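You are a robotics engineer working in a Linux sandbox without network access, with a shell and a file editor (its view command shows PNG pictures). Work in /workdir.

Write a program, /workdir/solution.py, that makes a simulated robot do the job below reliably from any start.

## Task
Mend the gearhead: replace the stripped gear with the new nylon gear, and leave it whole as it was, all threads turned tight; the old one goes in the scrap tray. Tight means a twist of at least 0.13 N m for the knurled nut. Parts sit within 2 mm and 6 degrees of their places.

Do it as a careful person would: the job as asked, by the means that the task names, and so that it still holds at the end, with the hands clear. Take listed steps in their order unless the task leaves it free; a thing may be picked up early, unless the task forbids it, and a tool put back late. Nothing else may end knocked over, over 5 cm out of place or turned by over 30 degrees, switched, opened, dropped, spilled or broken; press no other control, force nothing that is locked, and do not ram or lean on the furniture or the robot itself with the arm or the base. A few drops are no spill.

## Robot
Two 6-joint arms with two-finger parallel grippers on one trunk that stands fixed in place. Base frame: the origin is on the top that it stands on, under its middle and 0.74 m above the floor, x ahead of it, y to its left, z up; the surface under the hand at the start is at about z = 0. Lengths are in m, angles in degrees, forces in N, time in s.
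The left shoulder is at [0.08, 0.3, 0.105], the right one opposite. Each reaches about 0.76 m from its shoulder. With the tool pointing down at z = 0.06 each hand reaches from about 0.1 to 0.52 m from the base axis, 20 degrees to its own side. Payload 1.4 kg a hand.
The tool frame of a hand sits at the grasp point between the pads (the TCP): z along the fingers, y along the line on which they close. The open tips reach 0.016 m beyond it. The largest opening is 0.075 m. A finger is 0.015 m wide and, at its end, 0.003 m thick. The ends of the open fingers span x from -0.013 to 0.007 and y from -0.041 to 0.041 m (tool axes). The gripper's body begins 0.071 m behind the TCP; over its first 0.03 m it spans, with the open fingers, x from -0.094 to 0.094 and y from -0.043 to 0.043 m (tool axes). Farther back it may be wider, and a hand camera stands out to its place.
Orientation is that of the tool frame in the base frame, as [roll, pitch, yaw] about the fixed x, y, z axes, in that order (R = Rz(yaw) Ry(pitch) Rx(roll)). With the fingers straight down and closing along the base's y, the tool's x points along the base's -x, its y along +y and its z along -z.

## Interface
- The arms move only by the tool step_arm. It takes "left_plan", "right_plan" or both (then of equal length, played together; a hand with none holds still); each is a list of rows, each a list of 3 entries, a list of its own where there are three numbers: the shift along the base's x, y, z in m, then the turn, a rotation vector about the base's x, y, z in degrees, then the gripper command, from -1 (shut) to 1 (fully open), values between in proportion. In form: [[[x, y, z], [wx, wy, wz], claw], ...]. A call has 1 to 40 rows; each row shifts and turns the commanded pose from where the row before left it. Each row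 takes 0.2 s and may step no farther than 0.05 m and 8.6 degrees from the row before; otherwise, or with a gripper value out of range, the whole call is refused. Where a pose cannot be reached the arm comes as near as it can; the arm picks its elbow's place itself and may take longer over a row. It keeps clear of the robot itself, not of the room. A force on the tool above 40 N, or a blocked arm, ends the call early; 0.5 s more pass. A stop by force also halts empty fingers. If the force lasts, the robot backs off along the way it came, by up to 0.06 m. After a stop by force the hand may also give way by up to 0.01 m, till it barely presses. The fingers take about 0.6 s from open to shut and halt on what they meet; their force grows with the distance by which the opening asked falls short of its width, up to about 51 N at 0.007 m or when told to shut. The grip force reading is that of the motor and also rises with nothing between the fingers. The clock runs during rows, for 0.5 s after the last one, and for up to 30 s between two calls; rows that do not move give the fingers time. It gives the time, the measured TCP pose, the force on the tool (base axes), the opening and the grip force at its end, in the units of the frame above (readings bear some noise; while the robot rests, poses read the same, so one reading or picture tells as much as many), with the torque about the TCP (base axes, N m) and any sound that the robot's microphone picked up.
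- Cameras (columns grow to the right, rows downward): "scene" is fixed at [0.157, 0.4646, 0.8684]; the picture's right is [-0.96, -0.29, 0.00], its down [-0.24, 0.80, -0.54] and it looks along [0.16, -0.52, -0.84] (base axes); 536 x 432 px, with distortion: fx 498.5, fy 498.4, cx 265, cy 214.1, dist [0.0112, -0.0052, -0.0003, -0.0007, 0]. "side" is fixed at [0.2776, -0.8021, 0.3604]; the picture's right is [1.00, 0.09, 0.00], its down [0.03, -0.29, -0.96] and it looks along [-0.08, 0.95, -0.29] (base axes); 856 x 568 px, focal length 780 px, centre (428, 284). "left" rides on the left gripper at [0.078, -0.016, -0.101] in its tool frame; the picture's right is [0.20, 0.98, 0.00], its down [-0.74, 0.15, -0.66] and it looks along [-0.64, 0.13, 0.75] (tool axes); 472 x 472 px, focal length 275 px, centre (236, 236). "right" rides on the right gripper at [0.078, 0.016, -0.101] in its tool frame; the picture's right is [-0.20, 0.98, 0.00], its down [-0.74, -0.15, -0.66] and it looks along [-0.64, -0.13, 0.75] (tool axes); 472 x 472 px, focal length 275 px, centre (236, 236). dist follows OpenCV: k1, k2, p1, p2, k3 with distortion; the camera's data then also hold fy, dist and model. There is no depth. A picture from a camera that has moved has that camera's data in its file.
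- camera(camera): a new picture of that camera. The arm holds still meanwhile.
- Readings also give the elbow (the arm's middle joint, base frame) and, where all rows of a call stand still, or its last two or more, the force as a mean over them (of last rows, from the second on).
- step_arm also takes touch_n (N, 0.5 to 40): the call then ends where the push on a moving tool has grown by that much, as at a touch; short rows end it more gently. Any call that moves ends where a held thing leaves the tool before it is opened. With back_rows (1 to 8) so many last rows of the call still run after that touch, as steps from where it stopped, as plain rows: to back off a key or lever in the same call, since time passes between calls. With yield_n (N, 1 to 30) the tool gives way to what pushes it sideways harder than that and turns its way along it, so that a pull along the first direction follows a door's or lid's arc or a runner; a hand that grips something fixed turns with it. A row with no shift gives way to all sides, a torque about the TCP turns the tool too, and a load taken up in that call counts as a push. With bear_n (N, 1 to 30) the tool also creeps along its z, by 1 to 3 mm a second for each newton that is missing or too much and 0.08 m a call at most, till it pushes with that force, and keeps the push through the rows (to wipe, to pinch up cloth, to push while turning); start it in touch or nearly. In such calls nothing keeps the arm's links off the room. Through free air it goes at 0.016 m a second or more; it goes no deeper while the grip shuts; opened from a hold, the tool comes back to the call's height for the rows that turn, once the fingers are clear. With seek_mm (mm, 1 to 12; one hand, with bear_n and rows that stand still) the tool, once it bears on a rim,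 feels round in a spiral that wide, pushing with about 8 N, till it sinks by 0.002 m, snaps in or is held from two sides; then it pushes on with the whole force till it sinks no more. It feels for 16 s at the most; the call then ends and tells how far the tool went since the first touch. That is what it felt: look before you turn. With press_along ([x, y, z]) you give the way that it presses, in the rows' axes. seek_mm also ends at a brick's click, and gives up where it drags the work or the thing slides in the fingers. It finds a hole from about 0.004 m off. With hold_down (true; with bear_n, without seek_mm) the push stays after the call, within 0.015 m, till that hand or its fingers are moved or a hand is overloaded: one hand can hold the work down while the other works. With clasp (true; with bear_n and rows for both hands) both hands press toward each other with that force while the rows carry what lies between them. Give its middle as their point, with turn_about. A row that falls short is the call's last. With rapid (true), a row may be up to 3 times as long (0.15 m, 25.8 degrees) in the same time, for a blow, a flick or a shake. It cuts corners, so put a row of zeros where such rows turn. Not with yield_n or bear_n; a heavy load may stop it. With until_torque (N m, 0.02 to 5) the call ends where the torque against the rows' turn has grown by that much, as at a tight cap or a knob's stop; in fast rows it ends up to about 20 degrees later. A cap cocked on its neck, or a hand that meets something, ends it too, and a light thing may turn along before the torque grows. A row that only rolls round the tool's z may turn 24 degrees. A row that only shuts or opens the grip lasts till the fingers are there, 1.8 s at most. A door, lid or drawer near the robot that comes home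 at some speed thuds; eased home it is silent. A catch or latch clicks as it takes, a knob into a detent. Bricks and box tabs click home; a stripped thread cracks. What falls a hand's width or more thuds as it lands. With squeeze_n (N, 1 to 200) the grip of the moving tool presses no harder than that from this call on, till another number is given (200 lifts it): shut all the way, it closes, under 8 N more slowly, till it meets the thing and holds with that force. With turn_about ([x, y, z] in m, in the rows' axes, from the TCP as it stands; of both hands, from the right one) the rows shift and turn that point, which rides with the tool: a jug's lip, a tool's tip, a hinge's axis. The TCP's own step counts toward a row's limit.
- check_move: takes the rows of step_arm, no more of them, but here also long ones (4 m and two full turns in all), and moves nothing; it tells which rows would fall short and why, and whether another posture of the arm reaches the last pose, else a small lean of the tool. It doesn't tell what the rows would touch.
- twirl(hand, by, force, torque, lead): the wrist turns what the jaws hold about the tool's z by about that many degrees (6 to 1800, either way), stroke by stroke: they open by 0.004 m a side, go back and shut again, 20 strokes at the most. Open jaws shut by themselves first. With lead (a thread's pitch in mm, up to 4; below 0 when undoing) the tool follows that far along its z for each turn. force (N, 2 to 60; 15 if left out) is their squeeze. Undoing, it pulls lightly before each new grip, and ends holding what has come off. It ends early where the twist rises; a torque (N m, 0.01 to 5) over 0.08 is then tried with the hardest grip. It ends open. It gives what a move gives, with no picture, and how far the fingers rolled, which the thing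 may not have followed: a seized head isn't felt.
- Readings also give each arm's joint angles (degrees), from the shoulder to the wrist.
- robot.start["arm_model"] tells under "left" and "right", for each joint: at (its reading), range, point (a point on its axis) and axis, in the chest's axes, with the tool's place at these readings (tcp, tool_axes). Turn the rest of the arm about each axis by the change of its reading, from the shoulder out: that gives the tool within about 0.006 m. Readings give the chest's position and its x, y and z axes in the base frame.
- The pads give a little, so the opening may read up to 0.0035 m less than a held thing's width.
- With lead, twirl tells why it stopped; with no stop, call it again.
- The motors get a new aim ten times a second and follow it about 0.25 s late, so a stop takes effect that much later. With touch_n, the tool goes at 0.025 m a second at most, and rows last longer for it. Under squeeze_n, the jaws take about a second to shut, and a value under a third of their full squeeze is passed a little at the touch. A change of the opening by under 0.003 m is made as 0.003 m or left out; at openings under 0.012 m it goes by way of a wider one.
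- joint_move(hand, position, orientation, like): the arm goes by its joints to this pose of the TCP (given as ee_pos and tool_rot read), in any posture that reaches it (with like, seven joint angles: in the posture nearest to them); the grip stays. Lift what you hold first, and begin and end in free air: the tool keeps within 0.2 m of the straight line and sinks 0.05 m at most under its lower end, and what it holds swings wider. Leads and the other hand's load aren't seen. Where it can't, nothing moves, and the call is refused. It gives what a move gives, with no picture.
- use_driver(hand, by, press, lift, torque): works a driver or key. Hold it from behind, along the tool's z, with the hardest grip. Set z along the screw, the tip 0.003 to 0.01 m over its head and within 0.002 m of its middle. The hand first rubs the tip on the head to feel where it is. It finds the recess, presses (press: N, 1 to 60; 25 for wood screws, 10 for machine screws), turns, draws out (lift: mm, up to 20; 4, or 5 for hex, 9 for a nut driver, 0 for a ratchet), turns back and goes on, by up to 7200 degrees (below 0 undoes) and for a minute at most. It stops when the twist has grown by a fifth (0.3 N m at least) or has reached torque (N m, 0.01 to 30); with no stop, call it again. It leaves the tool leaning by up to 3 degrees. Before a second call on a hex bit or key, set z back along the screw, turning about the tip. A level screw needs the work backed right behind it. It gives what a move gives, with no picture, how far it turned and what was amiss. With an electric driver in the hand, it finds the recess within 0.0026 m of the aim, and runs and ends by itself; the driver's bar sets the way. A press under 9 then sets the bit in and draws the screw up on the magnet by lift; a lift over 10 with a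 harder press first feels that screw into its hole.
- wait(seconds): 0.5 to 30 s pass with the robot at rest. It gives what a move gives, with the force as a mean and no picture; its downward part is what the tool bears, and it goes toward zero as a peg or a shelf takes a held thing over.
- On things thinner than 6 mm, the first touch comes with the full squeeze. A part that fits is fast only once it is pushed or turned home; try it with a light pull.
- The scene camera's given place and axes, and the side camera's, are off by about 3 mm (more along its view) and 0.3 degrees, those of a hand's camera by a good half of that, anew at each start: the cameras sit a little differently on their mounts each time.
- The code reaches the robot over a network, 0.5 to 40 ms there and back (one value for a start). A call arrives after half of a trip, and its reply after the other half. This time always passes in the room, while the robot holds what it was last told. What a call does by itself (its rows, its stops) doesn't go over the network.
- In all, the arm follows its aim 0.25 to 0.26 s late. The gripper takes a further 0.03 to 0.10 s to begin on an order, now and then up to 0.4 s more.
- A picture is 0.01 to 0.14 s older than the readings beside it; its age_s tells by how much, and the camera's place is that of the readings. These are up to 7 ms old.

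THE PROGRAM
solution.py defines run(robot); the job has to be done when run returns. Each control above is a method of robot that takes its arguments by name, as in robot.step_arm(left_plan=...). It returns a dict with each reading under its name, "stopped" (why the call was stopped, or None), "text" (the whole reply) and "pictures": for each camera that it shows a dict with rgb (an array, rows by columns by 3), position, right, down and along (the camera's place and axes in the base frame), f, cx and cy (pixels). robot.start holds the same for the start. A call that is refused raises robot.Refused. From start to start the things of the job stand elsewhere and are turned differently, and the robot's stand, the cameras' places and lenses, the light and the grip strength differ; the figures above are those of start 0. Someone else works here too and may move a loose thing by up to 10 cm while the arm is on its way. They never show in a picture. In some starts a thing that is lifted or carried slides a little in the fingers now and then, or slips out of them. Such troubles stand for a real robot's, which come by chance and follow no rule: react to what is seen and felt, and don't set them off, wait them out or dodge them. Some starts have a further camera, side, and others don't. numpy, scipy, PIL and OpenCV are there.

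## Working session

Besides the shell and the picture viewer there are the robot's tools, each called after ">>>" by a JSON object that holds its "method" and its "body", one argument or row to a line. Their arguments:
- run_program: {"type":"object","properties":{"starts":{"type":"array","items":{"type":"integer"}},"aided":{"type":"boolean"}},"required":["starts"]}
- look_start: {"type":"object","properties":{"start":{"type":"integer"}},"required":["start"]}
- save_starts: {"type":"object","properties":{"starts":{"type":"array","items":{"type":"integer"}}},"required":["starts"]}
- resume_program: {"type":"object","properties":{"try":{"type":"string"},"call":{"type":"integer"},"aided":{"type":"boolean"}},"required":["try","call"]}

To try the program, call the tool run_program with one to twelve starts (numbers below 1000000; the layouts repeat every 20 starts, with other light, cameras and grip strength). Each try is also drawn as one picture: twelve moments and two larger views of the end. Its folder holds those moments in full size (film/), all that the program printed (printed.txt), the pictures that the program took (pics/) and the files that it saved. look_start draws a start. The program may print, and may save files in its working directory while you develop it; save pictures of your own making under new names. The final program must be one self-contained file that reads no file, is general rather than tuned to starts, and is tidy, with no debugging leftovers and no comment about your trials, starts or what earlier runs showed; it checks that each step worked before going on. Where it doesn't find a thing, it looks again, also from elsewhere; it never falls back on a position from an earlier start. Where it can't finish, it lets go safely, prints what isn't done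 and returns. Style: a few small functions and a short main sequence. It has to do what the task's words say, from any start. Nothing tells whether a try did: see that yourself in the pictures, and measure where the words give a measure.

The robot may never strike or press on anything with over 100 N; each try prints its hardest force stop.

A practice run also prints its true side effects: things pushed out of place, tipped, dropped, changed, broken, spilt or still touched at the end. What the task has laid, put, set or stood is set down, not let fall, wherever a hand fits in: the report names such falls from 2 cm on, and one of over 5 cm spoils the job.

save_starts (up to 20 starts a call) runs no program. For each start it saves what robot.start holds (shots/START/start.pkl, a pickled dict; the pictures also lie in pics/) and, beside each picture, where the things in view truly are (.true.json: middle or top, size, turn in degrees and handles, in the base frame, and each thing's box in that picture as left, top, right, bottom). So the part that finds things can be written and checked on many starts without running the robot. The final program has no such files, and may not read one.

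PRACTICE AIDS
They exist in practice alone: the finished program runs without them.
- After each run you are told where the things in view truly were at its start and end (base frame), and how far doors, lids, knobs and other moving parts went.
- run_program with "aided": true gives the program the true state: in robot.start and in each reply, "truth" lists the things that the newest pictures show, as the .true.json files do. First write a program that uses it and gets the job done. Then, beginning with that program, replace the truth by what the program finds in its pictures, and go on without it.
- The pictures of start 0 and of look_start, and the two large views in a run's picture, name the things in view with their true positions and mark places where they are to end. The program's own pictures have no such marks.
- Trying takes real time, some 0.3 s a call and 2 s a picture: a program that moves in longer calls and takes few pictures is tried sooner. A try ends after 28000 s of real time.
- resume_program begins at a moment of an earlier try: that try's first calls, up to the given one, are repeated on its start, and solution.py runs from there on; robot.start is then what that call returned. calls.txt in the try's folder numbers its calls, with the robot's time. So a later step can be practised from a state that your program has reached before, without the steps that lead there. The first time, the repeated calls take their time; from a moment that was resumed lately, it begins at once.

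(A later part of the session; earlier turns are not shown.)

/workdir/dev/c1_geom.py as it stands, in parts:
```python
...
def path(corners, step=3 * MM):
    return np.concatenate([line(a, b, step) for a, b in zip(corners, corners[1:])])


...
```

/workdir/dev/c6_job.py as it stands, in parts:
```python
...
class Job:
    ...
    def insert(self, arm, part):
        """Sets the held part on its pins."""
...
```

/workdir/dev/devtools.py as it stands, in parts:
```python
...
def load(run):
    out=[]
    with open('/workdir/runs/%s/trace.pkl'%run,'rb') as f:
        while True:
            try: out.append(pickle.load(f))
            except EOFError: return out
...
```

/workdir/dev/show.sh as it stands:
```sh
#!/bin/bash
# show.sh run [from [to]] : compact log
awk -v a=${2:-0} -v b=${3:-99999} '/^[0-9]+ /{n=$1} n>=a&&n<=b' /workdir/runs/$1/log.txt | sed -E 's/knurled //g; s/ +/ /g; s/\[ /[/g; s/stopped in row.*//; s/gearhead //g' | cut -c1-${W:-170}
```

View /workdir/runs/021_start106/film.png

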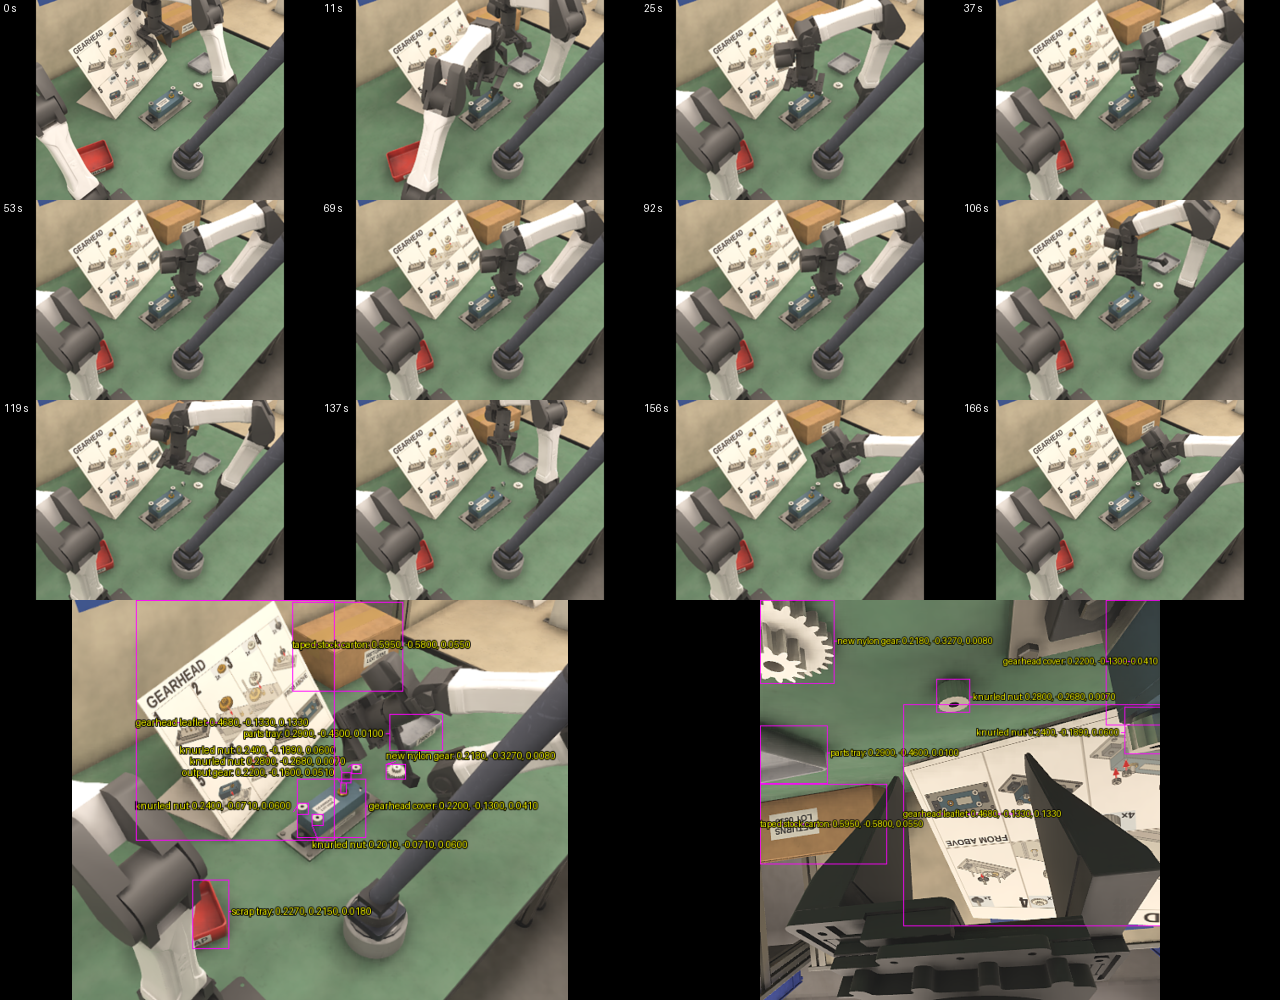

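```bash
cd /workdir; python3 - <<'E'
import sys; sys.path.insert(0,'dev')
from devtools import *
T=load('021_start106')
for k in (101,102,112,113,115,123):
    n,kw,r=T[k]; print(k,r['right_joint angles'],r['right_elbow'],r['right_tool_rot'],[ (a,b) for a,b in r.items() if 'reach' in a or 'joints' in a])
print(T[0][2]['arm_model']['right']['range'])
print(T[113][1])
E
bash dev/show.sh 021_start109 318 420 | grep -v "# at\|camera\|# locate" | cut -c1-200 | head -90
```

```text
101 [-10.5, 32.9, 0.0, 103.3, 80.1, 75.1, 12.6] [0.2209, -0.33, 0.3269] [174.7, -38.6, 153.9] [("right joints allow a turn about the tool's z of", [110.0, -130.0])]
102 [12.4, -47.9, 0.0, 157.8, 26.4, 96.5, 8.6] [-0.1119, -0.338, 0.282] [178.2, 44.1, -179.6] [("right joints allow a turn about the tool's z of", [110.0, 0.0])]
112 [13.0, -47.4, 0.0, 160.7, 21.9, 97.6, 8.6] [-0.1101, -0.3391, 0.2838] [178.9, 45.4, -179.2] [("right joints allow a turn about the tool's z of", [100.0, -130.0])]
113 [12.4, -48.6, 0.0, 155.4, 28.3, 97.3, 8.3] [-0.1138, -0.338, 0.2802] [178.9, 45.3, -179.3] [('right hand out of reach, approached as far as the arm can', "row 1 (row 1: the arm would meet the robot's body; short by 0.003 m and 0.0 degrees)"), ("right joints allow a turn about the tool's z of", [120.0, 0.0])]
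115 [12.8, -48.6, 0.0, 155.2, 28.5, 97.7, 8.6] [-0.1139, -0.339, 0.2801] [179.0, 45.4, -179.4] [('right hand out of reach, approached as far as the arm can', "row 1 (row 1: the arm would meet the robot's body; short by 0.03 m and 0.0 degrees)"), ("right joints allow a turn about the tool's z of", [120.0, 0.0])]
123 [12.7, -48.6, 0.0, 155.2, 28.5, 97.3, 8.2] [-0.1139, -0.339, 0.2801] [179.1, 45.3, -178.9] [('right hand out of reach, approached as far as the arm can', "row 1 (row 1: the arm would meet the robot's body; short by 0.027 m and 0.0 degrees)"), ("right joints allow a turn about the tool's z of", [120.0, 0.0])]
[[-148.0, 173.0], [-88.0, 118.0], [0.0, 0.0], [2.0, 175.0], [-88.0, 88.0], [2.0, 178.0], [-118.0, 118.0]]
{'right_plan': [[[0.0009252787635106174, -0.0013276574933959728, 0.02622035256722209], [-0.009287318723114587, 0.13696386607130737, 0.020496517312390414], -0.2746666666666666], [[0.0005030931193770738, 6.734532524699244e-05, 0.02730279453202611], [6.246307871370605e-06, -0.0005161886717194886, 5.306165724725097e-05], -0.2746666666666666], [[0.00046708428713548855, 5.891221887754927e-05, 0.02733728915589173], [6.178251699072201e-06, -0.0005151775679100582, 5.286740778115926e-05], -0.2746666666666666], [[0.0, 0.0, 0.0], [0.0, 0.0, 0.0], 2.220446049250313e-16], [[0.004932964095913178, 0.00043110370588869684, 0.00027160134724975304], [0.0945096391683954, 22.967369465932112, 0.15725101119822682], 2.220446049250313e-16], [[0.004932964095913178, 0.00043110370588869684, 0.00027160134724975304], [0.0945096391683954, 22.967369465932112, 0.15725101119822682], 2.220446049250313e-16]], 'rapid': True}
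319 step r n5 d[-0.6 -0.4 -1.3] w[1. -0.5 -50. ] g75.0 -> t469/1318 [398.3 -215. 125.8] F [-3.0, -1.1, -2.1] Mz 0.04 o75.0 gf0 
321 step r n5 d[-0.5 -0.6 -1.2] w[1.1 -0.4 -50.2] g75.0 -> t471/1322 [398.4 -216.1 124.9] F [1.0, 0.5, 1.2] Mz 0.04 o75.0 gf0 
323 step r n5 d[0.2 0.2 -0.1] w[1.2 -0.7 -49.9] g75.0 -> t473/1328 [398.3 -215.3 123. ] F [5.6, 1.3, 2.1] Mz 0.01 o75.0 gf0 
325 step r n5 d[0.3 0.2 0.5] w[0.9 -0.7 -50. ] g75.0 -> t474/1333 [398.1 -214.8 124.2] F [4.1, 0.5, 1.4] Mz 0.05 o75.0 gf0 
 # LIES stripped gear score 0.75 [393. -236. 15.] tilt 180 views 5
 # pinch 8.54 [385.67 -235.65 22.05] [0.6 -0.01 -0.8 ] 0.04 112.5
327 step r n7 d[-11.2 -21.8 3. ] w[-28.3 -35.4 78.8] g55.0 -> t479/1344 [387.3 -237.6 128.5] F [2.0, 0.3, 1.8] Mz -0.01 o55.0 gf0 
329 step r n2 d[-1.5 0.1 -69.4] w[-0.3 -0.3 0.6] g55.0 -> t480/1349 [386.3 -238.1 61.7] F [-0.1, 0.6, 0.6] Mz 0.03 o55.0 gf0 
331 step r n3 d[-1.1 0.9 -33.4] w[-0. 0.4 -0. ] g55.0 -> t482/1353 [384.7 -237. 27. ] F [-0.9, -0.3, -1.1] Mz 0.02 o55.0 gf0 
332 step r n1 d[0.4 -0.3 -2. ] w[0. 0.2 -0.2] g55.0 -> t482/1355 [384.8 -237. 24.1] F [-0.7, -0.4, 0.2] Mz -0.02 o55.0 gf0 
333 step r n2 d[0. 0. 0.] w[0. 0. 0.] g0.0 -> t484/1359 [385.4 -237.2 24.4] F [-0.1, -0.39, 0.04] Mz 0.04 o40.5 gf52 
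335 step r n6 d[0.4 0. 25.8] w[-0. 0. -0.] g0.0 -> t486/1366 [384. -237.5 46.2] F [-0.1, -0.2, -1.1] Mz -0.01 o40.5 gf52 
 truth: stripped gear [393, -239, 29] t179 y25
 # carry [56.55 57.66 59.39 61.38 61.38 61.38 61.38 61.48 62.12 62.43 63.05 63.33 63.33 63.33]
336 step r n27 d[11.6 26.6 15.3] w[-57.5 59.3 69.9] g0.0 -> t492/1382 [397.4 -211.2 64.5] F [-2.7, -2.4, -0.8] Mz -0.03 o40.5 gf52 
 truth: stripped gear [399, -222, 49] t114 y138
 # spot [396. -213.37 20.54] 0 65
338 step r n2 d[-2.1 0.9 -26.5] w[-0.5 0.6 0.9] g0.0 -> t493/1386 [396.4 -210.5 40.1] F [0.8, 0.1, 1.7] Mz 0.0 o40.5 gf52 
 truth: stripped gear [398, -222, 25] t114 y139
339 step r n1 d[-0.5 0.2 -3. ] w[-0.1 -0.1 0.2] g0.0 -> t493/1388 [395.1 -210.5 36.9] F [0.6, 0.1, 0.5] Mz 0.01 o40.5 gf52 
 truth: stripped gear [396, -222, 21] t113 y140
340 step r n1 d[0.3 0.1 -3. ] w[0.1 -0.1 0. ] g0.0 -> t494/1390 [395.6 -210.2 34.3] F [1.0, 1.2, 1.4] Mz 0.0 o40.5 gf52 
 truth: stripped gear [397, -221, 18] t113 y140
341 step r n1 d[-0. -0.1 -3. ] w[0.1 -0.1 0. ] g0.0 -> t495/1392 [395.6 -210.5 34.1] F [0.3, 0.3, 2.4] Mz -0.01 o40.5 gf52 
 truth: stripped gear [397, -222, 18] t113 y140
342 step r n1 d[-0.2 -0.1 -3. ] w[0.1 -0.1 -0. ] g0.0 -> t496/1394 [395.8 -210.6 33.8] F [1.2, 1.1, 4.1] Mz -0.01 o40.5 gf52 
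343 step r n1 d[-0.1 0.1 -3. ] w[0.1 -0.1 -0.1] g0.0 -> t496/1396 [396.2 -210.6 33.7] F [1.7, 3.1, 5.0] Mz -0.03 o40.5 gf52 
344 step r n1 d[0.2 -0.2 6. ] w[-0.5 -0.1 0.5] g0.0 -> t497/1398 [395.1 -210.8 34.2] F [1.2, 0.5, 2.8] Mz 0.02 o40.5 gf52 
 truth: stripped gear [397, -222, 19] t113 y141
 # set down 3.91
345 step r n3 d[0.4 0.1 29.9] w[-0. 0. -0.] g50.5 -> t498/1402 [395.7 -211.9 55.8] F [1.4, 1.7, -1.7] Mz 0.0 o50.6 gf0 
 truth: stripped gear [397, -244, 8] t180 y124
346 step r n5 d[3.1 -6. 67.3] w[30.1 2. 5.8] g39.5 -> t500/1405 [399.1 -215.6 125.6] F [0.0, 0.1, -0.1] Mz 0.0 o39.6 gf0 
 # search stripped gear 0.02 0.3236663
 # search stripped gear 0.13 0.9995002
 # stripped gear share 0.36 n 72 [0.3 -0.2 0. 0.1 0. -4.8] [396.44 -238.238 0.022] 158.88133383193008
348 step r n3 d[-0.1 1. 0.3] w[-0.1 0.2 18.3] g75.0 -> t502/1411 [399.3 -216.4 125.3] F [4.8, 0.9, 0.8] Mz -0.01 o75.0 gf0 
350 step r n5 d[-0.1 -0.4 -1.2] w[0.9 -0.4 -50. ] g75.0 -> t504/1414 [399.2 -214. 125.5] F [2.5, 0.4, 0.7] Mz -0.01 o75.0 gf0 
352 step r n5 d[-0.3 -0.2 -0.4] w[1.2 -0.4 -50.2] g75.0 -> t506/1419 [399.9 -214.8 125.5] F [1.6, 0.6, 1.6] Mz 0.01 o75.0 gf0 
354 step r n5 d[0.4 -0.7 0. ] w[1.3 -0.4 -50. ] g75.0 -> t507/1423 [398.9 -215.7 123.7] F [1.2, 1.2, 1.4] Mz 0.05 o75.0 gf0 
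356 step r n5 d[0.2 0.2 0.6] w[1. -0.4 -50. ] g75.0 -> t509/1426 [398.5 -215.7 124.9] F [1.6, 0.5, 0.1] Mz 0.04 o75.0 gf0 
 # LIES stripped gear score 0.76 [396. -241. 15.] tilt 180 views 5
 # pinch 8.82 [389.64 -241.18 22.7 ] [0.5 0.02 -0.87] 0.04 120.0
358 step r n11 d[0.5 -27.7 0.8] w[-3.5 1.4 178.1] g39.5 -> t514/1438 [400.3 -245.1 125.4] F [4.9, 0.6, 1.2] Mz -0.03 o40.0 gf0 
 # search stripped gear 0.02 0.9995002
 # stripped gear share 0.33 n 65 [0.2 -0.1 0. 0.1 0.1 -7.1] [396.752 -236.547 0.019] -6.843666094593451
 # search stripped gear 0.13 0.9995002
 # stripped gear share 0.33 n 66 [0.1 0.1 0. 0.1 0. -4.9] [396.731 -236.551 0.029] -20.71613151467718
360 step r n3 d[0.2 -0.2 0.2] w[-0.5 0.1 17.4] g75.0 -> t517/1443 [399.7 -246.1 125.4] F [-2.0, -0.1, -1.4] Mz 0.0 o75.0 gf0 
362 step r n5 d[-0.8 0.2 -1.4] w[0.8 -0.2 -49.6] g75.0 -> t518/1447 [399.3 -243. 126. ] F [-4.1, -0.4, -1.2] Mz 0.03 o75.0 gf0 
364 step r n5 d[-0.3 -0.4 -0.5] w[1.2 -0.5 -50.5] g75.0 -> t520/1451 [399.7 -243.2 126. ] F [-2.3, 0.7, -1.3] Mz 0.0 o75.0 gf0 
366 step r n5 d[-0.1 -0.3 -0.2] w[1.2 -0.6 -50.1] g75.0 -> t521/1456 [398.3 -243. 123.2] F [2.7, 0.4, 1.5] Mz 0.08 o75.0 gf0 
368 step r n5 d[0.1 0.1 0.5] w[1. -0.7 -50. ] g75.0 -> t523/1460 [398.1 -243.6 124.5] F [2.4, -0.2, 0.7] Mz 0.02 o75.0 gf0 
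 # LIES stripped gear score 0.74 [396. -241. 15.] tilt 180 views 5
 # pinch 8.58 [388.65 -239.74 21.87] [0.6 -0.1 -0.79] 0.04 112.5
370 step r n7 d[-7.9 1.5 3.1] w[-32. -31.5 74.5] g55.0 -> t527/1471 [391.4 -243. 127.9] F [1.3, -0.1, -0.6] Mz 0.02 o55.0 gf0 
372 step r n2 d[-3.2 0.8 -69. ] w[-0.5 -0.5 0.5] g55.0 -> t528/1474 [388.4 -241.7 62.1] F [0.7, 0.2, 2.4] Mz 0.01 o55.0 gf0 
374 step r n3 d[-0.9 -0.6 -33.8] w[-0.1 0.6 -0.3] g55.0 -> t530/1478 [386.7 -242.8 27.4] F [0.1, 0.3, 0.6] Mz 0.05 o55.0 gf0 
375 step r n1 d[0.5 0.4 -2.3] w[0.3 -0. -0.1] g55.0 -> t531/1480 [388.8 -243.2 25.2] F [1.0, 1.1, 1.1] Mz -0.05 o55.0 gf0 
376 step r n1 d[-0.9 -0.1 -0.7] w[0.1 0.1 -0.1] g55.0 -> t531/1481 [388.4 -242.4 24.9] F [1.0, 0.4, 0.7] Mz 0.03 o55.0 gf0 
 truth: output gear [348, -266, 26] t1 y180
377 step r n1 d[-1.1 -0.1 -0.6] w[0.1 0.1 -0.1] g55.0 -> t532/1483 [388.6 -242.1 24.8] F [1.3, -0.2, 1.4] Mz 0.03 o55.0 gf0 
378 step r n2 d[0. 0. 0.] w[0. 0. 0.] g0.0 -> t534/1487 [388.6 -241.9 24.8] F [-0.08, -0.25, 0.53] Mz 0.0 o37.6 gf52 
 truth: stripped gear [398, -245, 8] t179 y125
380 step r n6 d[0.6 0.1 25.7] w[-0. 0. -0.] g0.0 -> t536/1493 [384.6 -243.6 44.1] F [-0.6, -0.3, -2.3] Mz -0.02 o37.6 gf52 
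 truth: output gear [349, -266, 26] t0 y180 | stripped gear [393, -246, 27] t178 y125
 # carry [61.12 61.12 61.12 61.12 62.07 63.57 63.57 63.57 62.49 62.49 62.49 62.49 62.49 62.49 62.49 62.49]
381 step r n16 d[11.8 31.2 16.3] w[-54.1 65.8 77.2] g0.0 -> t539/1503 [397.3 -212.1 63.9] F [-3.6, -2.3, -0.6] Mz -0.03 o37.6 gf52 
 truth: stripped gear [398, -223, 48] t113 y-159
 # spot [396. -213.37 20.34] 0 65
383 step r n2 d[-1.8 2.2 -26.5] w[-0.4 0.5 0.9] g0.0 -> t540/1506 [395.9 -209.3 39.1] F [1.0, 1.2, 0.3] Mz -0.02 o37.6 gf52 
 truth: stripped gear [397, -221, 23] t113 y-159
384 step r n1 d[-0.1 -0.3 -3. ] w[-0.1 -0. -0. ] g0.0 -> t541/1508 [395.6 -209.8 36.4] F [0.3, -0.2, 0.4] Mz -0.02 o37.6 gf52 
 truth: stripped gear [397, -221, 21] t113 y-158
385 step r n1 d[0.1 -0. -3. ] w[0. -0.1 -0.1] g0.0 -> t542/1510 [395.6 -209.4 34.1] F [0.7, 0.9, 1.7] Mz -0.03 o37.6 gf52 
 truth: stripped gear [397, -221, 19] t113 y-158
386 step r n1 d[-0. -0.1 -3. ] w[-0. -0.1 -0.1] g0.0 -> t542/1512 [396.1 -210.2 33.7] F [0.1, 0.6, 3.7] Mz -0.03 o37.6 gf51 
387 step r n1 d[-0.1 -0.2 -3. ] w[0. -0.1 -0.1] g0.0 -> t543/1514 [395.8 -209.7 33.7] F [-1.1, 0.3, 3.1] Mz 0.0 o37.6 gf51 
 truth: stripped gear [397, -221, 19] t113 y-159
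388 step r n1 d[0.1 0.1 4.6] w[-0.4 0.2 0.3] g0.0 -> t544/1516 [395.5 -209.2 34.1] F [-0.2, -1.4, 0.1] Mz 0.0 o37.6 gf52 
 # set down 4.93
389 step r n3 d[0.5 0.2 29.8] w[-0. -0. -0.] g47.6 -> t545/1520 [395.6 -210.4 56.2] F [2.7, 0.7, -0.5] Mz -0.01 o47.7 gf0 
 truth: stripped gear [398, -243, 8] t180 y-132
390 step r n5 d[3.2 -5.9 66.9] w[29.7 2.5 9.9] g39.5 -> t547/1524 [399.2 -215.2 125.5] F [2.6, 1.3, 1.8] Mz -0.02 o39.6 gf0 
 # search stripped gear 0.02 0.39799437
 # search stripped gear 0.13 0.9995002
 # stripped gear share 0.41 n 81 [-0.2 0.1 0. 0.1 -0.1 8.2] [396.75 -237.178 0.033] 13.045991304411297
392 step r n3 d[0.1 0.4 0.1] w[-0.4 0.2 15.1] g75.0 -> t549/1531 [399.6 -214.8 125.4] F [2.5, 0.8, 1.3] Mz -0.03 o74.8 gf0 
394 step r n5 d[-0.4 -0.4 -1.2] w[1.1 -0.4 -49.9] g75.0 -> t551/1535 [398.8 -214.3 125.5] F [-2.8, -0.8, -0.9] Mz 0.05 o74.8 gf0 
396 step r n5 d[-0.6 -0.1 -0.9] w[1.3 -0.4 -50.1] g75.0 -> t552/1539 [397.7 -215.3 125.4] F [-5.1, -0.4, -1.9] Mz 0.0 o74.8 gf0 
```

```bash
cd /workdir; grep -n "MISHAP\|=====\|TROUBLE\|@@@" runs/021_start107/log.txt | grep -v checkpoint | tail -16; grep -A3 -B1 "hunt\|LIES\|MISHAP" runs/021_start107/log.txt | grep "hunt\|LIES\|MISHAP\|pinch\|truth\|stopped\|F .*o.* gf.* [a-z]" | sed -E 's/knurled //g; s/ +/ /g' | cut -c1-220 | head -120
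```

```text
575:===== take off stripped gear
780:===== put on new gear
873:===== put on output gear
972:===== put on cover
1090:===== put on nut
1111:@@@@@ injected drop of nut
1114:  # MISHAP the nut has slipped from the fingers
1166:  # MISHAP the right hand was stopped on its way
1347:===== put on nut
1512:===== put on nut
1535:@@@@@ injected drop of nut
1538:  # MISHAP the nut has slipped from the fingers
1639:  # MISHAP the right hand was stopped on its way
1643:  # MISHAP the right hand was stopped on its way
1720:  # MISHAP the nut is not in the fingers
2070:  # TROUBLE the nut cannot be picked up
 # LIES stripped gear score 0.73 [219. -33. 0.] tilt 0 views 5
 # pinch 1.36 [219.15 -32.64 15.42] [ 0. 0. -1.] 0.04 0.0
 truth: nut [271, -192, 9] t40 y146
 # MISHAP the nut has slipped from the fingers
 truth: nut [271, -192, 9] t39 y146
 # LIES nut score 0.57 [ 268. -192. 12.] tilt 111 views 5
 # pinch 8.54 [ 264.91 -185.59 21.35] [ 0.19 0.06 -0.98] 0.02 67.5
 truth: nut [267, -218, 41] t58 y81
 # MISHAP the right hand was stopped on its way
 truth: nut [270, -225, 43] t62 y40
 truth: nut [305, -60, 60] t0 y170
 # MISHAP the nut has slipped from the fingers
 # LIES nut score 0.00 [318. -70. 68.] tilt 130 views 5
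 # hunt nut 0.13 0.390015 [242.33 -13.25 0. ]
 # hunt nut 0.5 0.67010367 [632.25 209.23 0. ]
 # LIES nut score 0.08 [778. 222. 23.] tilt 90 views 5
 # hunt nut 0.5 0.6072343 [ 608.91 -451.67 0. ]
 # LIES nut score 0.43 [ 759. -402. 58.] tilt 94 views 5
 # pinch 13.77 [ 742.61 -403.93 66.57] [ 0.67 0.04 -0.74] 0.02 22.5
746 step r n6 d[182.5 39.2 0.8] w[ 41.8 -57.2 -55.5] g37.5 -> t912/2488 [ 619.8 -427.1 110.6] F [-2.8, 0.0, 0.2] Mz 0.01 o40.7 gf0 stopped in row 6 (right hand): the force on the tool passed its limit at 43 N (the readin
 # MISHAP the right hand was stopped on its way
747 step r n1 d[0. 0. 0.] w[0. 0. 0.] g50.7 -> t913/2489 [ 618.4 -426.9 106. ] F [1.58, -0.16, 2.23] Mz -0.04 o50.4 gf0 stops so far: 1, the hardest at 43 N
748 step r n3 d[-1.6 0.1 13.2] w[ 0.7 0.3 -0.9] g50.7 -> t914/2491 [ 634.2 -429.1 135.6] F [-5.14, 0.33, -1.09] Mz -0.02 o50.8 gf0 stops so far: 1, the hardest at 43 N
749 step r n5 d[136.2 15.9 0.8] w[ 9.2 -34.8 -3.4] g37.5 -> t918/2498 [ 663.6 -430.2 137.9] F [-3.6, 0.2, -0.2] Mz 0.01 o37.8 gf0 stopped in row 4 (right hand): the force on the tool passed its limit at 40 N (the reading
 # MISHAP the right hand was stopped on its way
750 step r n1 d[0. 0. 0.] w[0. 0. 0.] g47.8 -> t919/2500 [ 663.6 -432. 140.2] F [-0.22, 0.08, -0.02] Mz -0.03 o47.5 gf0 stops so far: 2, the hardest at 43 N
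751 step r n3 d[ -0.3 -1.4 -13.6] w[-0.3 -0.2 -0.3] g47.8 -> t920/2503 [ 662.5 -433.9 140.5] F [5.0, -1.0, 6.0] Mz 0.02 o47.5 gf0 stops so far: 2, the hardest at 43 N
752 step r n4 d[91.1 20.4 0.4] w[ 9.7 -22.2 -2.2] g37.5 -> t924/2511 [ 753.1 -415.7 129.4] F [1.2, 0.8, -0.1] Mz 0.0 o37.4 gf0 stops so far: 2, the hardest at 43 N
 # hunt nut 0.13 0.16176414 [ 631.16 -376.84 0. ]
 # hunt nut 0.5 0.72131944 [ 603.56 -598.72 0. ]
756 step r n11 d[ 342.1 -269.1 0.4] w[-28.7 -20.1 95.6] g37.5 -> t932/2527 [ 603.7 -604.7 126.5] F [6.1, -2.1, 1.0] Mz -0.03 o37.4 gf0 stops so far: 2, the hardest at 43 N
 # LIES nut score -0.59 [ 517. -714. 35.] tilt 90 views 4
 # hunt nut 0.5 0.622303 [ 430.48 -457.84 0. ]
766 step r n7 d[-102.9 102.8 -0.3] w[-12.1 22.6 96.1] g37.5 -> t946/2555 [ 434.2 -467.1 117.3] F [6.1, -2.8, 1.4] Mz -0.03 o37.4 gf0 stops so far: 2, the hardest at 43 N
 # LIES nut score 0.45 [ 433. -448. 11.] tilt 32 views 5
 # pinch 5.25 [ 431.11 -456.45 29.72] [ 0.01 0.33 -0.94] 0.02 0.0
778 step r n4 d[ 0.1 1.1 -1.2] w[ 18.1 -3. -34.5] g33.6 -> t958/2583 [ 431.5 -466.6 123.1] F [-3.8, 2.5, -2.4] Mz 0.05 o33.1 gf0 stops so far: 2, the hardest at 43 N
784 step r n2 d[0. 0. 0.] w[0. 0. 0.] g0.0 -> t962/2592 [ 433. -466.7 27.8] F [1.7, -0.98, 1.71] Mz -0.01 o2.2 gf51 stops so far: 2, the hardest at 43 N
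 # MISHAP the nut is not in the fingers
785 step r n1 d[0. 0. 0.] w[0. 0. 0.] g27.5 -> t963/2593 [ 433.3 -466.8 28.5] F [-0.07, 0.17, -0.02] Mz 0.03 o27.4 gf0 stops so far: 2, the hardest at 43 N
786 step r n5 d[ 2.3 2. 95.3] w[-2.7 -7.4 0.1] g27.5 -> t965/2596 [ 433.8 -465.5 119.1] F [0.69, -0.18, -0.14] Mz 0.02 o27.4 gf0 stops so far: 2, the hardest at 43 N
787 step r n5 d[-0.2 9. -0. ] w[-11.5 12.8 -58.4] g37.5 -> t968/2602 [ 433.8 -457.8 123.4] F [5.5, -1.9, 2.8] Mz 0.03 o37.1 gf0 stops so far: 2, the hardest at 43 N
 # LIES nut score 1.18 [ 469. -384. 0.] tilt 0 views 5
 # pinch 0.03 [ 468.56 -384.44 20.55] [-0. -0. -1.] 0.02 0.0
799 step r n8 d[36. 65.2 0.2] w[ -4.9 -3.7 111.1] g37.5 -> t984/2637 [ 469.1 -393.3 122.8] F [-1.5, 0.0, -0.7] Mz -0.06 o38.2 gf0 stops so far: 2, the hardest at 43 N
 # LIES nut score 1.05 [ 457. -317. 9.] tilt 90 views 5
 # pinch 3.19 [ 449.53 -327.1 20.84] [ 0.23 0.3 -0.92] 0.02 37.5
811 step r n8 d[-14. 64.8 0.2] w[ -1.6 -0.5 103.3] g37.5 -> t998/2670 [ 456.6 -330.5 124. ] F [-6.2, 1.5, -2.5] Mz -0.06 o38.2 gf0 stops so far: 2, the hardest at 43 N
 # LIES nut score 1.11 [ 471. -389. 0.] tilt 1 views 5
 # pinch 0.04 [ 470.99 -388.85 20.56] [-0.01 0.01 -1. ] 0.02 0.0
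823 step r n8 d[ 15.9 -68.6 -1.5] w[ 2.8 -8.1 -112.2] g37.5 -> t1013/2703 [ 471.7 -396.7 117.7] F [5.5, -0.4, 1.3] Mz 0.02 o38.2 gf0 stops so far: 2, the hardest at 43 N
 # LIES nut score 1.17 [ 454. -341. 13.] tilt 180 views 5
 # pinch 9.08 [ 455.51 -342.29 23.97] [-0.1 0.07 -0.99] 0.01 127.5
835 step r n7 d[-16.7 47.8 -1. ] w[ 1.9 -2.3 -92.3] g37.5 -> t1028/2732 [ 456.2 -349.8 124.4] F [-0.6, 0.3, -0.5] Mz 0.07 o38.2 gf0 stops so far: 2, the hardest at 43 N
 # LIES nut score 1.13 [ 459. -411. 0.] tilt 0 views 5
 # pinch 0.03 [ 458.82 -411.12 20.58] [-0. 0.01 -1. ] 0.02 0.0
847 step r n7 d[ 4. -69.8 -0.3] w[-4.2 -3. 91.6] g37.5 -> t1043/2762 [ 459.1 -419.9 124.1] F [4.1, 0.0, 1.2] Mz -0.07 o38.2 gf0 stops so far: 2, the hardest at 43 N
 # LIES nut score 1.15 [ 454. -369. 13.] tilt 157 views 5
 # pinch 12.72 [ 450.66 -368.46 17.88] [ 0.1 0.12 -0.99] 0.02 127.5
859 step r n8 d[-6. 44. 0.1] w[ -2.3 -0.5 104.4] g37.5 -> t1059/2794 [ 454.8 -376.4 122.6] F [-5.5, 1.2, -2.9] Mz -0.05 o38.2 gf0 stops so far: 2, the hardest at 43 N
 # LIES nut score 1.11 [ 448. -317. 13.] tilt 179 views 5
 # pinch 7.97 [ 449.34 -309.59 21.49] [-0.09 -0.61 -0.79] 0.01 97.5
871 step r n7 d[-4.6 51.2 -1.2] w[ 0.8 -1.1 -97.9] g37.5 -> t1074/2824 [ 450.1 -325.8 122.4] F [-3.6, -0.3, -1.2] Mz 0.03 o38.2 gf0 stops so far: 2, the hardest at 43 N
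 # LIES nut score 1.03 [ 493. -361. 13.] tilt 180 views 5
 # pinch 9.44 [ 490.14 -364.98 23.13] [ 0.25 0.29 -0.93] 0.01 127.5
883 step r n8 d[ 44.8 -44.4 -1.4] w[ 5.2 -9.3 -107.6] g37.5 -> t1090/2853 [ 495.9 -370.6 124.1] F [4.8, -0.2, 2.3] Mz -0.05 o38.2 gf0 stops so far: 2, the hardest at 43 N
 # LIES nut score 1.13 [ 463. -392. 0.] tilt 1 views 5
 # pinch 0.06 [ 463.4 -392.22 20.62] [-0.02 -0. -1. ] 0.02 0.0
895 step r n8 d[-30.5 -31.2 -1.2] w[ 6.8 -6.3 -107.8] g37.5 -> t1105/2883 [ 465.8 -400.6 121.3] F [6.3, -1.0, 0.9] Mz 0.05 o38.2 gf0 stops so far: 2, the hardest at 43 N
 # LIES nut score 1.22 [ 460. -328. 13.] tilt 179 views 5
 # pinch 7.98 [ 460.62 -320.4 21.54] [-0.07 -0.61 -0.79] 0.01 97.5
907 step r n7 d[-3.3 65. -1. ] w[ 2.1 -2.9 -92.2] g37.5 -> t1120/2913 [ 462.5 -337. 122.9] F [-5.4, 0.4, -2.3] Mz 0.07 o38.2 gf0 stops so far: 2, the hardest at 43 N
 # LIES nut score 1.00 [ 474. -395. 9.] tilt 91 views 5
 # pinch 3.52 [ 480.03 -402.83 21.57] [-0.02 0.19 -0.98] 0.02 37.5
919 step r n8 d[ 17.4 -70.7 -1.4] w[ 3.9 -9.5 -106.1] g37.5 -> t1134/2944 [ 479.1 -406.8 125. ] F [-3.5, 0.9, -0.6] Mz 0.09 o38.2 gf0 stops so far: 2, the hardest at 43 N
 # LIES nut score 1.29 [ 447. -345. 14.] tilt 136 views 5
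 # pinch 11.53 [ 448.98 -333.37 18.67] [-0.19 -0.52 -0.83] 0.02 60.0
931 step r n1 d[0. 0. 0.] w[0. 0. 0.] g75.0 -> t1146/2967 [ 480.5 -405.6 119.8] F [0.94, -0.5, 0.34] Mz 0.02 o74.9 gf0 stops so far: 2, the hardest at 43 N
```

View /workdir/runs/021_start107/film.png

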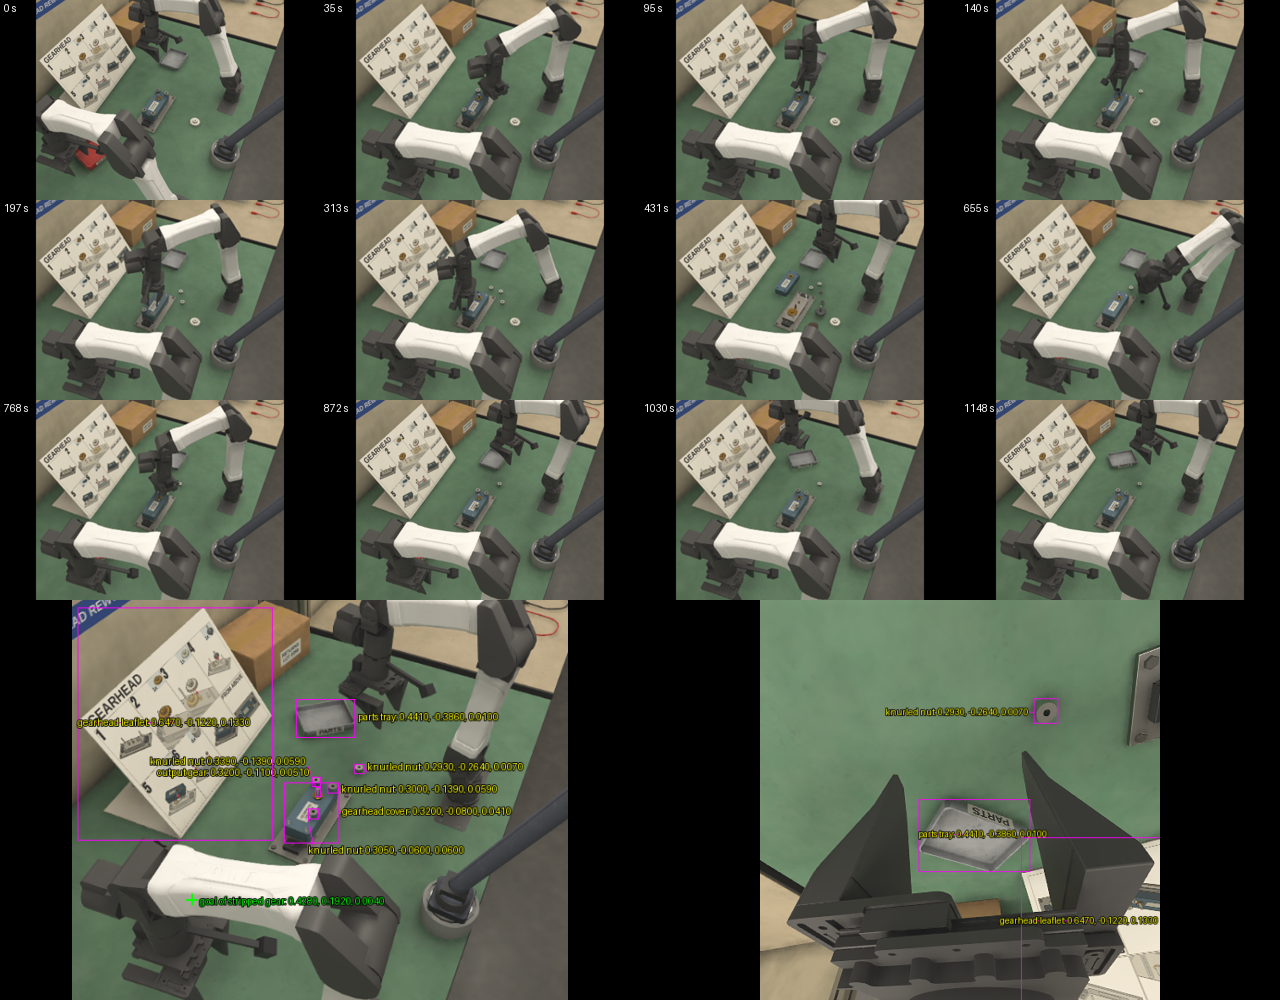

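```bash
cd /workdir; grep -n "MISHAP\|=====\|TROUBLE\|@@@" runs/021_start108/log.txt | grep -v checkpoint | sed -n 5,16p; L=$(grep -n "MISHAP the output" runs/021_start108/log.txt | cut -d: -f1); sed -n "$((L-8)),$((L+150))p" runs/021_start108/log.txt | grep -v "# at\|camera\|# locate" | sed -E 's/knurled //g; s/ +/ /g; s/\[ /[/g' | cut -c1-260 | head -80; sed -n 1158,1172p runs/021_start107/log.txt | sed -E 's/ +/ /g' | cut -c1-330; grep -h "LIES" runs/021_start{100,101,102,103,104,105,108,129}/log.txt
```

```text
493:===== take off cover
535:===== take off output gear
577:===== take off stripped gear
666:===== put on new gear
736:===== put on output gear
761:  # MISHAP the output gear has slipped from the fingers
865:===== put on cover
964:===== put on nut
1141:===== put on nut
1161:  # MISHAP the right hand was stopped on its way
1338:===== put on nut
1497:===== put on nut
354 step r n1 d[0.4 -0.6 -0.8] w[-0.1 -0. -0. ] g21.5 -> t475/1345 [358.1 -278.1 39.6] F [-0.3, 0.1, -0.4] Mz 0.0 o22.0 gf0 
355 step r n2 d[0. 0. 0.] w[0. 0. 0.] g0.0 -> t476/1348 [357.9 -278.4 39.3] F [-0.39, 0.04, 0.59] Mz 0.01 o8.7 gf53 
 truth: output gear [358, -279, 26] t0 y180
 # hold share 0.88 n 100 [-0. -0.2 -0.1 -0.9 2.2 -1.2] [-0.553 -0.159 40.969] [0.056 -0.059]
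 # carry [73.99 73.99 73.99 73.99 73.99 73.99 80.98 105.29 105.29 119.97 119.97 119.97 119.97 119.97]
357 step r n15 d[-41.6 167.6 81.3] w[0.9 -1.5 86.7] g0.0 -> t478/1354 [349.9 -238.3 71.3] F [-0.9, 0.1, 0.1] Mz 0.01 o0.0 gf41 stopped in row 6 (right hand): the held thing left the tool; the commanded pose is now the measured one stopped in row 6 (right hand)
 truth: output gear [358, -277, 26] t0 y180
 # MISHAP the output gear has slipped from the fingers
358 step r n1 d[0. 0. 0.] w[0. 0. 0.] g17.5 -> t479/1356 [349.8 -238.3 71.4] F [-0.17, -0.21, 0.13] Mz -0.03 o17.1 gf0 
359 step r n4 d[0.6 -0.7 51.7] w[-0. -0.1 -0.2] g17.5 -> t480/1358 [351.3 -238.4 120.6] F [-0.54, -0.18, -1.07] Mz 0.04 o17.1 gf0 
360 step r n3 d[1.5 0.2 0.2] w[-0. 0.4 -14.9] g27.5 -> t482/1362 [352. -237. 122.8] F [-2.4, -0.5, -2.2] Mz -0.03 o28.1 gf0 
 # search output gear 0.02 0
 # search output gear 0.13 0.9995002
 # output gear share 0.89 n 134 [-0.4 0.2 0.1 -0.3 -0.3 -3.2] [365.529 -276.832 0.064] -63.9691694455057
362 step r n3 d[6.3 -37.2 -0.3] w[-0. -0.2 5.9] g27.5 -> t484/1367 [358.4 -276.3 123.4] F [-0.2, 0.7, 0.4] Mz -0.04 o28.1 gf0 
 # search output gear 0.02 0.9995002
 # output gear share 0.92 n 138 [-0.1 -0.1 0. 0.1 -0.1 3.1] [366.073 -276.557 0.045] -63.79393908391497
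364 step r n3 d[0.3 -0.7 -53.4] w[0. -0. 0.1] g21.5 -> t486/1371 [357.2 -277. 71.3] F [0.7, 0.1, 0.2] Mz -0.02 o22.0 gf0 
 # search output gear 0.02 0.98796684
 # output gear share 0.84 n 118 [-0.5 -0.7 0. 0.2 -0. -3.4] [365.265 -276.707 0.019] -63.991313437193526
366 step r n2 d[1.2 0.2 -11.5] w[-0. 0.1 -0.2] g21.5 -> t487/1375 [360.3 -277.3 60.9] F [-0.7, 0.0, 0.8] Mz -0.03 o22.0 gf0 
367 step r n2 d[-2. 0.5 -17.1] w[-0.1 0.3 -0.2] g21.5 -> t488/1376 [358.8 -276.9 44.5] F [1.0, 0.0, 0.6] Mz -0.01 o22.0 gf0 
368 step r n1 d[-0.4 0.5 -3.5] w[-0. -0. -0.1] g21.5 -> t489/1378 [358.5 -276.1 40.5] F [0.9, -0.6, 1.1] Mz 0.02 o22.0 gf0 
369 step r n2 d[0. 0. 0.] w[0. 0. 0.] g0.0 -> t490/1381 [358.5 -275.5 40.5] F [-0.05, -0.39, 1.08] Mz -0.01 o8.7 gf53 
 truth: output gear [358, -277, 26] t0 y-180
 # hold share 0.89 n 101 [0.2 -0.1 -0.1 -3.1 -0.5 29.2] [-0.215 -0.102 42.588] [0.164 -0.135]
 # carry [75.61 75.61 75.61 75.61 75.61 82.6 106.93 121.6 121.6 121.6 121.6 121.59]
371 step r n13 d[-41.1 164.4 81.6] w[0.2 -1.4 73.8] g0.0 -> t493/1389 [316.8 -109.2 119.6] F [-1.1, -1.5, -1.7] Mz -0.04 o8.7 gf53 
 truth: output gear [321, -109, 105] t0 y-106
 truth: brass gear [320, -51, 31] t0 y-90
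 # hold share 0.77 n 88 [-0.5 0. -0. -0.8 2.1 1.5] [-0.108 -0.056 42.552] [0.045 -0.181]
373 step r n1 d[-1.5 -1.1 -36.6] w[-0.2 0.2 0.6] g0.0 -> t494/1393 [316.3 -110.8 82.7] F [0.6, 0.2, -0.7] Mz -0.02 o8.7 gf53 
 truth: output gear [320, -111, 69] t0 y-106
374 step r n1 d[-0.2 0.4 -2.8] w[0.2 -0.3 -0.2] g0.0 -> t494/1394 [315. -111.6 77.3] F [0.9, 1.0, -1.2] Mz 0.01 o8.7 gf53 
 truth: output gear [319, -112, 63] t0 y-106
375 step r n1 d[0.7 1.2 1.3] w[0.2 -0.2 -0.2] g0.0 -> t495/1396 [315. -110.8 78. ] F [-0.7, -0.9, -1.3] Mz 0.01 o8.7 gf53 
 truth: output gear [320, -111, 64] t0 y-106
 # hold share 0.69 n 79 [-0.5 0. -0. -0.8 1.9 1.4] [-0.03 -0.047 42.534] [-0.064 -0.225]
 # miss [-0.69 -1.1 13.41 -0.33 0.32 0.2 ]
377 step r n1 d[0.3 0.6 0.8] w[0.2 -0.2 -0.1] g0.0 -> t496/1399 [315.5 -110.5 77.9] F [-2.3, -1.5, -2.7] Mz -0.04 o8.7 gf53 
 truth: output gear [320, -110, 64] t0 y-106
378 step r n1 d[0.4 0.5 0.9] w[0.2 -0.2 0.2] g0.0 -> t497/1401 [315.7 -109.3 78.7] F [-0.4, -0.3, -2.3] Mz -0.01 o8.7 gf53 
 truth: output gear [320, -109, 65] t0 y-106
379 step r n1 d[-0. -0.4 0.3] w[0.1 -0. 0.1] g0.0 -> t498/1403 [316.3 -108.7 80.2] F [0.9, 1.6, -1.3] Mz 0.04 o8.7 gf53 
 truth: output gear [321, -109, 66] t1 y-106
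380 step r n1 d[-0.4 -0.5 -0.9] w[-0.1 0.2 -0.2] g0.0 -> t498/1405 [316.1 -109.8 79.5] F [1.0, 3.0, 0.7] Mz -0.02 o8.7 gf54 
 truth: output gear [320, -110, 65] t1 y-106
 # hold share 0.71 n 81 [0.5 -0. 0. -0.5 -1.5 -1.1] [-0.098 -0.054 42.557] [0.019 -0.254]
 # miss [-0.13 0.76 15.01 0.32 -0.24 0.34]
382 step r n1 d[0.2 -0.4 -0.4] w[-0.2 0.2 -0.3] g0.0 -> t499/1409 [315.1 -110.3 79.7] F [-0.7, -0.6, -0.8] Mz 0.0 o8.7 gf53 
 truth: output gear [320, -110, 66] t1 y-106
383 step r n1 d[0.5 -0.3 -0.4] w[-0.2 0.1 0. ] g0.0 -> t500/1411 [315.1 -110.3 79.8] F [0.4, -0.7, -1.0] Mz 0.01 o8.7 gf53 
384 step r n1 d[0.5 -0.3 -0.5] w[-0.2 0.1 0. ] g0.0 -> t500/1412 [315.4 -111.2 80.1] F [-4.1, -2.5, -2.1] Mz 0.05 o8.7 gf53 
 truth: output gear [320, -110, 66] t0 y-106
385 step r n1 d[0.6 -0.1 -0.7] w[-0. -0. 0.1] g0.0 -> t501/1414 [316.4 -110.7 79.6] F [-0.7, -1.7, -1.5] Mz -0.01 o8.7 gf53 
 truth: output gear [320, -110, 65] t0 y-106
 # hold share 0.72 n 83 [0.6 -0. 0. -0.3 -0.9 0.5] [-0.14 -0.058 42.576] [0.069 -0.271]
 # miss [0.04 0.41 15.02 0.13 -0.02 -0.15]
387 step r n1 d[-0. -0.2 -1.5] w[-0.1 0. 0.1] g0.0 -> t502/1417 [316.8 -110.8 79.2] F [-2.1, -0.7, -1.1] Mz -0.02 o8.7 gf53 
388 step r n1 d[-0.2 -0.2 -1.5] w[-0.1 -0. 0.1] g0.0 -> t503/1419 [316.7 -110.4 78.3] F [0.3, -0.4, -0.1] Mz -0.02 o8.7 gf53 
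 truth: output gear [321, -110, 64] t1 y-106
389 step r n1 d[-0.3 0.1 -1.5] w[-0. 0.1 0.1] g0.0 -> t503/1420 [316. -110.9 75.8] F [0.8, 0.0, -0.6] Mz -0.03 o8.7 gf53 
 truth: output gear [320, -111, 62] t0 y-106
390 step r n1 d[0.1 0.4 -1.5] w[0.1 -0. 0. ] g0.0 -> t504/1421 [316.3 -110.4 75.4] F [0.8, 0.2, 0.0] Mz -0.01 o8.7 gf53 
 truth: output gear [320, -111, 61] t0 y-106
391 step r n1 d[-0.2 0.2 -1.5] w[0. 0. 0.] g0.0 -> t505/1423 [316.2 -110.2 75.1] F [-0.7, 0.7, -0.3] Mz 0.02 o8.7 gf53 
 truth: output gear [320, -110, 61] t1 y-106
392 step r n1 d[-0.2 0.2 -1.5] w[0. 0. 0.] g0.0 -> t506/1425 [316.2 -110.1 74.9] F [-0.6, 0.1, 0.6] Mz 0.0 o8.7 gf53 
393 step r n1 d[-0.2 0.2 -1.5] w[0. 0. 0.] g0.0 -> t506/1427 [315.4 -109.8 72. ] F [0.1, 1.0, -0.9] Mz 0.03 o8.7 gf53 
 truth: output gear [320, -110, 58] t0 y-106
394 step r n1 d[0.1 0.1 -3. ] w[-0. 0.1 -0. ] g0.0 -> t507/1428 [315.9 -109.7 68.1] F [0.5, -0.3, -0.4] Mz -0.01 o8.7 gf53 
 truth: output gear [320, -110, 54] t0 y-106
395 step r n1 d[-0. -0.1 -3. ] w[-0. 0. -0.] g0.0 -> t508/1430 [316.5 -110.3 64.7] F [0.0, 0.2, 2.0] Mz 0.01 o8.7 gf53 
 truth: output gear [320, -110, 51] t0 y-106
396 step r n1 d[-0.1 -0.1 -3. ] w[-0. 0. -0.] g0.0 -> t508/1432 [316.1 -110.3 64.5] F [-1.6, -1.1, 0.8] Mz 0.0 o8.7 gf53 
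397 step r n1 d[-0.1 -0.3 -3. ] w[-0.1 -0. -0. ] g0.0 -> t509/1434 [316.5 -110.4 64.3] F [-0.6, -0.6, 4.9] Mz -0.02 o8.7 gf54 
398 step r n1 d[0. -0.2 -3. ] w[-0. -0. -0.] g0.0 -> t510/1435 [316.6 -110.6 63.9] F [0.6, 1.3, 8.8] Mz -0.04 o8.7 gf53 
399 step r n1 d[-0.1 -0. -3. ] w[-0.1 0. -0. ] g0.0 -> t510/1437 [316.7 -110.7 63.8] F [0.1, 0.6, 9.2] Mz 0.02 o8.7 gf53 
400 step r n1 d[-0.2 0. -3. ] w[-0.1 0. -0. ] g0.0 -> t511/1439 [316. -110.4 63.9] F [0.6, 1.3, 8.5] Mz 0.0 o8.7 gf53 
 truth: output gear [320, -110, 51] t1 y-106
543 step r n2 d[0. 0. 0.] w[0. 0. 0.] g0.0 -> t646/1777 [ 266.7 -190.8 24. ] F [-0.18, -0.01, 0.17] Mz 0.02 o18.7 gf51 
 truth: knurled nut [269, -192, 9] t32 y147
544 camera right
545 step r n4 d[ 0.1 -0.2 16. ] w[-0. -0. -0.] g0.0 -> t647/1782 [ 267.1 -190.4 36. ] F [0.1, -0.4, -1.4] Mz -0.03 o18.7 gf51 
 truth: knurled nut [270, -192, 21] t31 y147
 # carry [57.05 57.05 56.86 56.6 56.26 55.85 55.37 54.82 54.33 54.33 54.27 54.12 53.86 53.49]
546 step r n14 d[ -8.8 -34.7 16.5] w[ 48.6 -21.1 -75.9] g0.0 -> t650/1791 [ 258.9 -219. 54.7] F [-0.4, 0.4, 0.4] Mz 0.03 o18.7 gf51 right hand out of reach, approached as far as the arm can: row 13 (row 13: the arm would meet the robot's body; short by 0.003 m and 7.0 degrees)
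 truth: knurled nut [267, -218, 41] t58 y81
 # MISHAP the right hand was stopped on its way
 # carry [54.02 54.02 54.02 53.98 53.91 53.81 53.67 53.49 53.27]
547 step r n9 d[0.7 0.5 1. ] w[ 10.6 -6.6 -41.8] g0.0 -> t653/1797 [ 260.9 -219. 54.8] F [0.2, 2.5, 1.0] Mz 0.01 o18.7 gf50 
 truth: knurled nut [270, -225, 43] t62 y40
548 camera right
 # locate share 0.72 n 68 [-1.9 -0.4 -0.2 -0.8 7.6 6. ] JOLTED 58
 # at [ -59.47 -141.42 51.28]
  # LIES output gear score 0.64 [ 355. -198.    3.] tilt 46 views 5
  # LIES output gear score 0.23 [309. -90.  20.] tilt 86 views 5
  # LIES output gear score 0.26 [ 300. -104.   16.] tilt 75 views 5
  # LIES output gear score 0.50 [ 271. -222.    3.] tilt 47 views 5
  # LIES output gear score 0.50 [ 271. -221.    3.] tilt 46 views 5
  # LIES output gear score 0.58 [277. -96.   2.] tilt 44 views 5
  # LIES output gear score 0.59 [277. -96.   3.] tilt 45 views 5
  # LIES cover score 0.83 [ 228. -124.    2.] tilt 1 views 5
  # LIES cover score 0.75 [ 231. -123.    3.] tilt 6 views 5
  # LIES nut score 0.35 [ 222. -158.    9.] tilt 90 views 5
```

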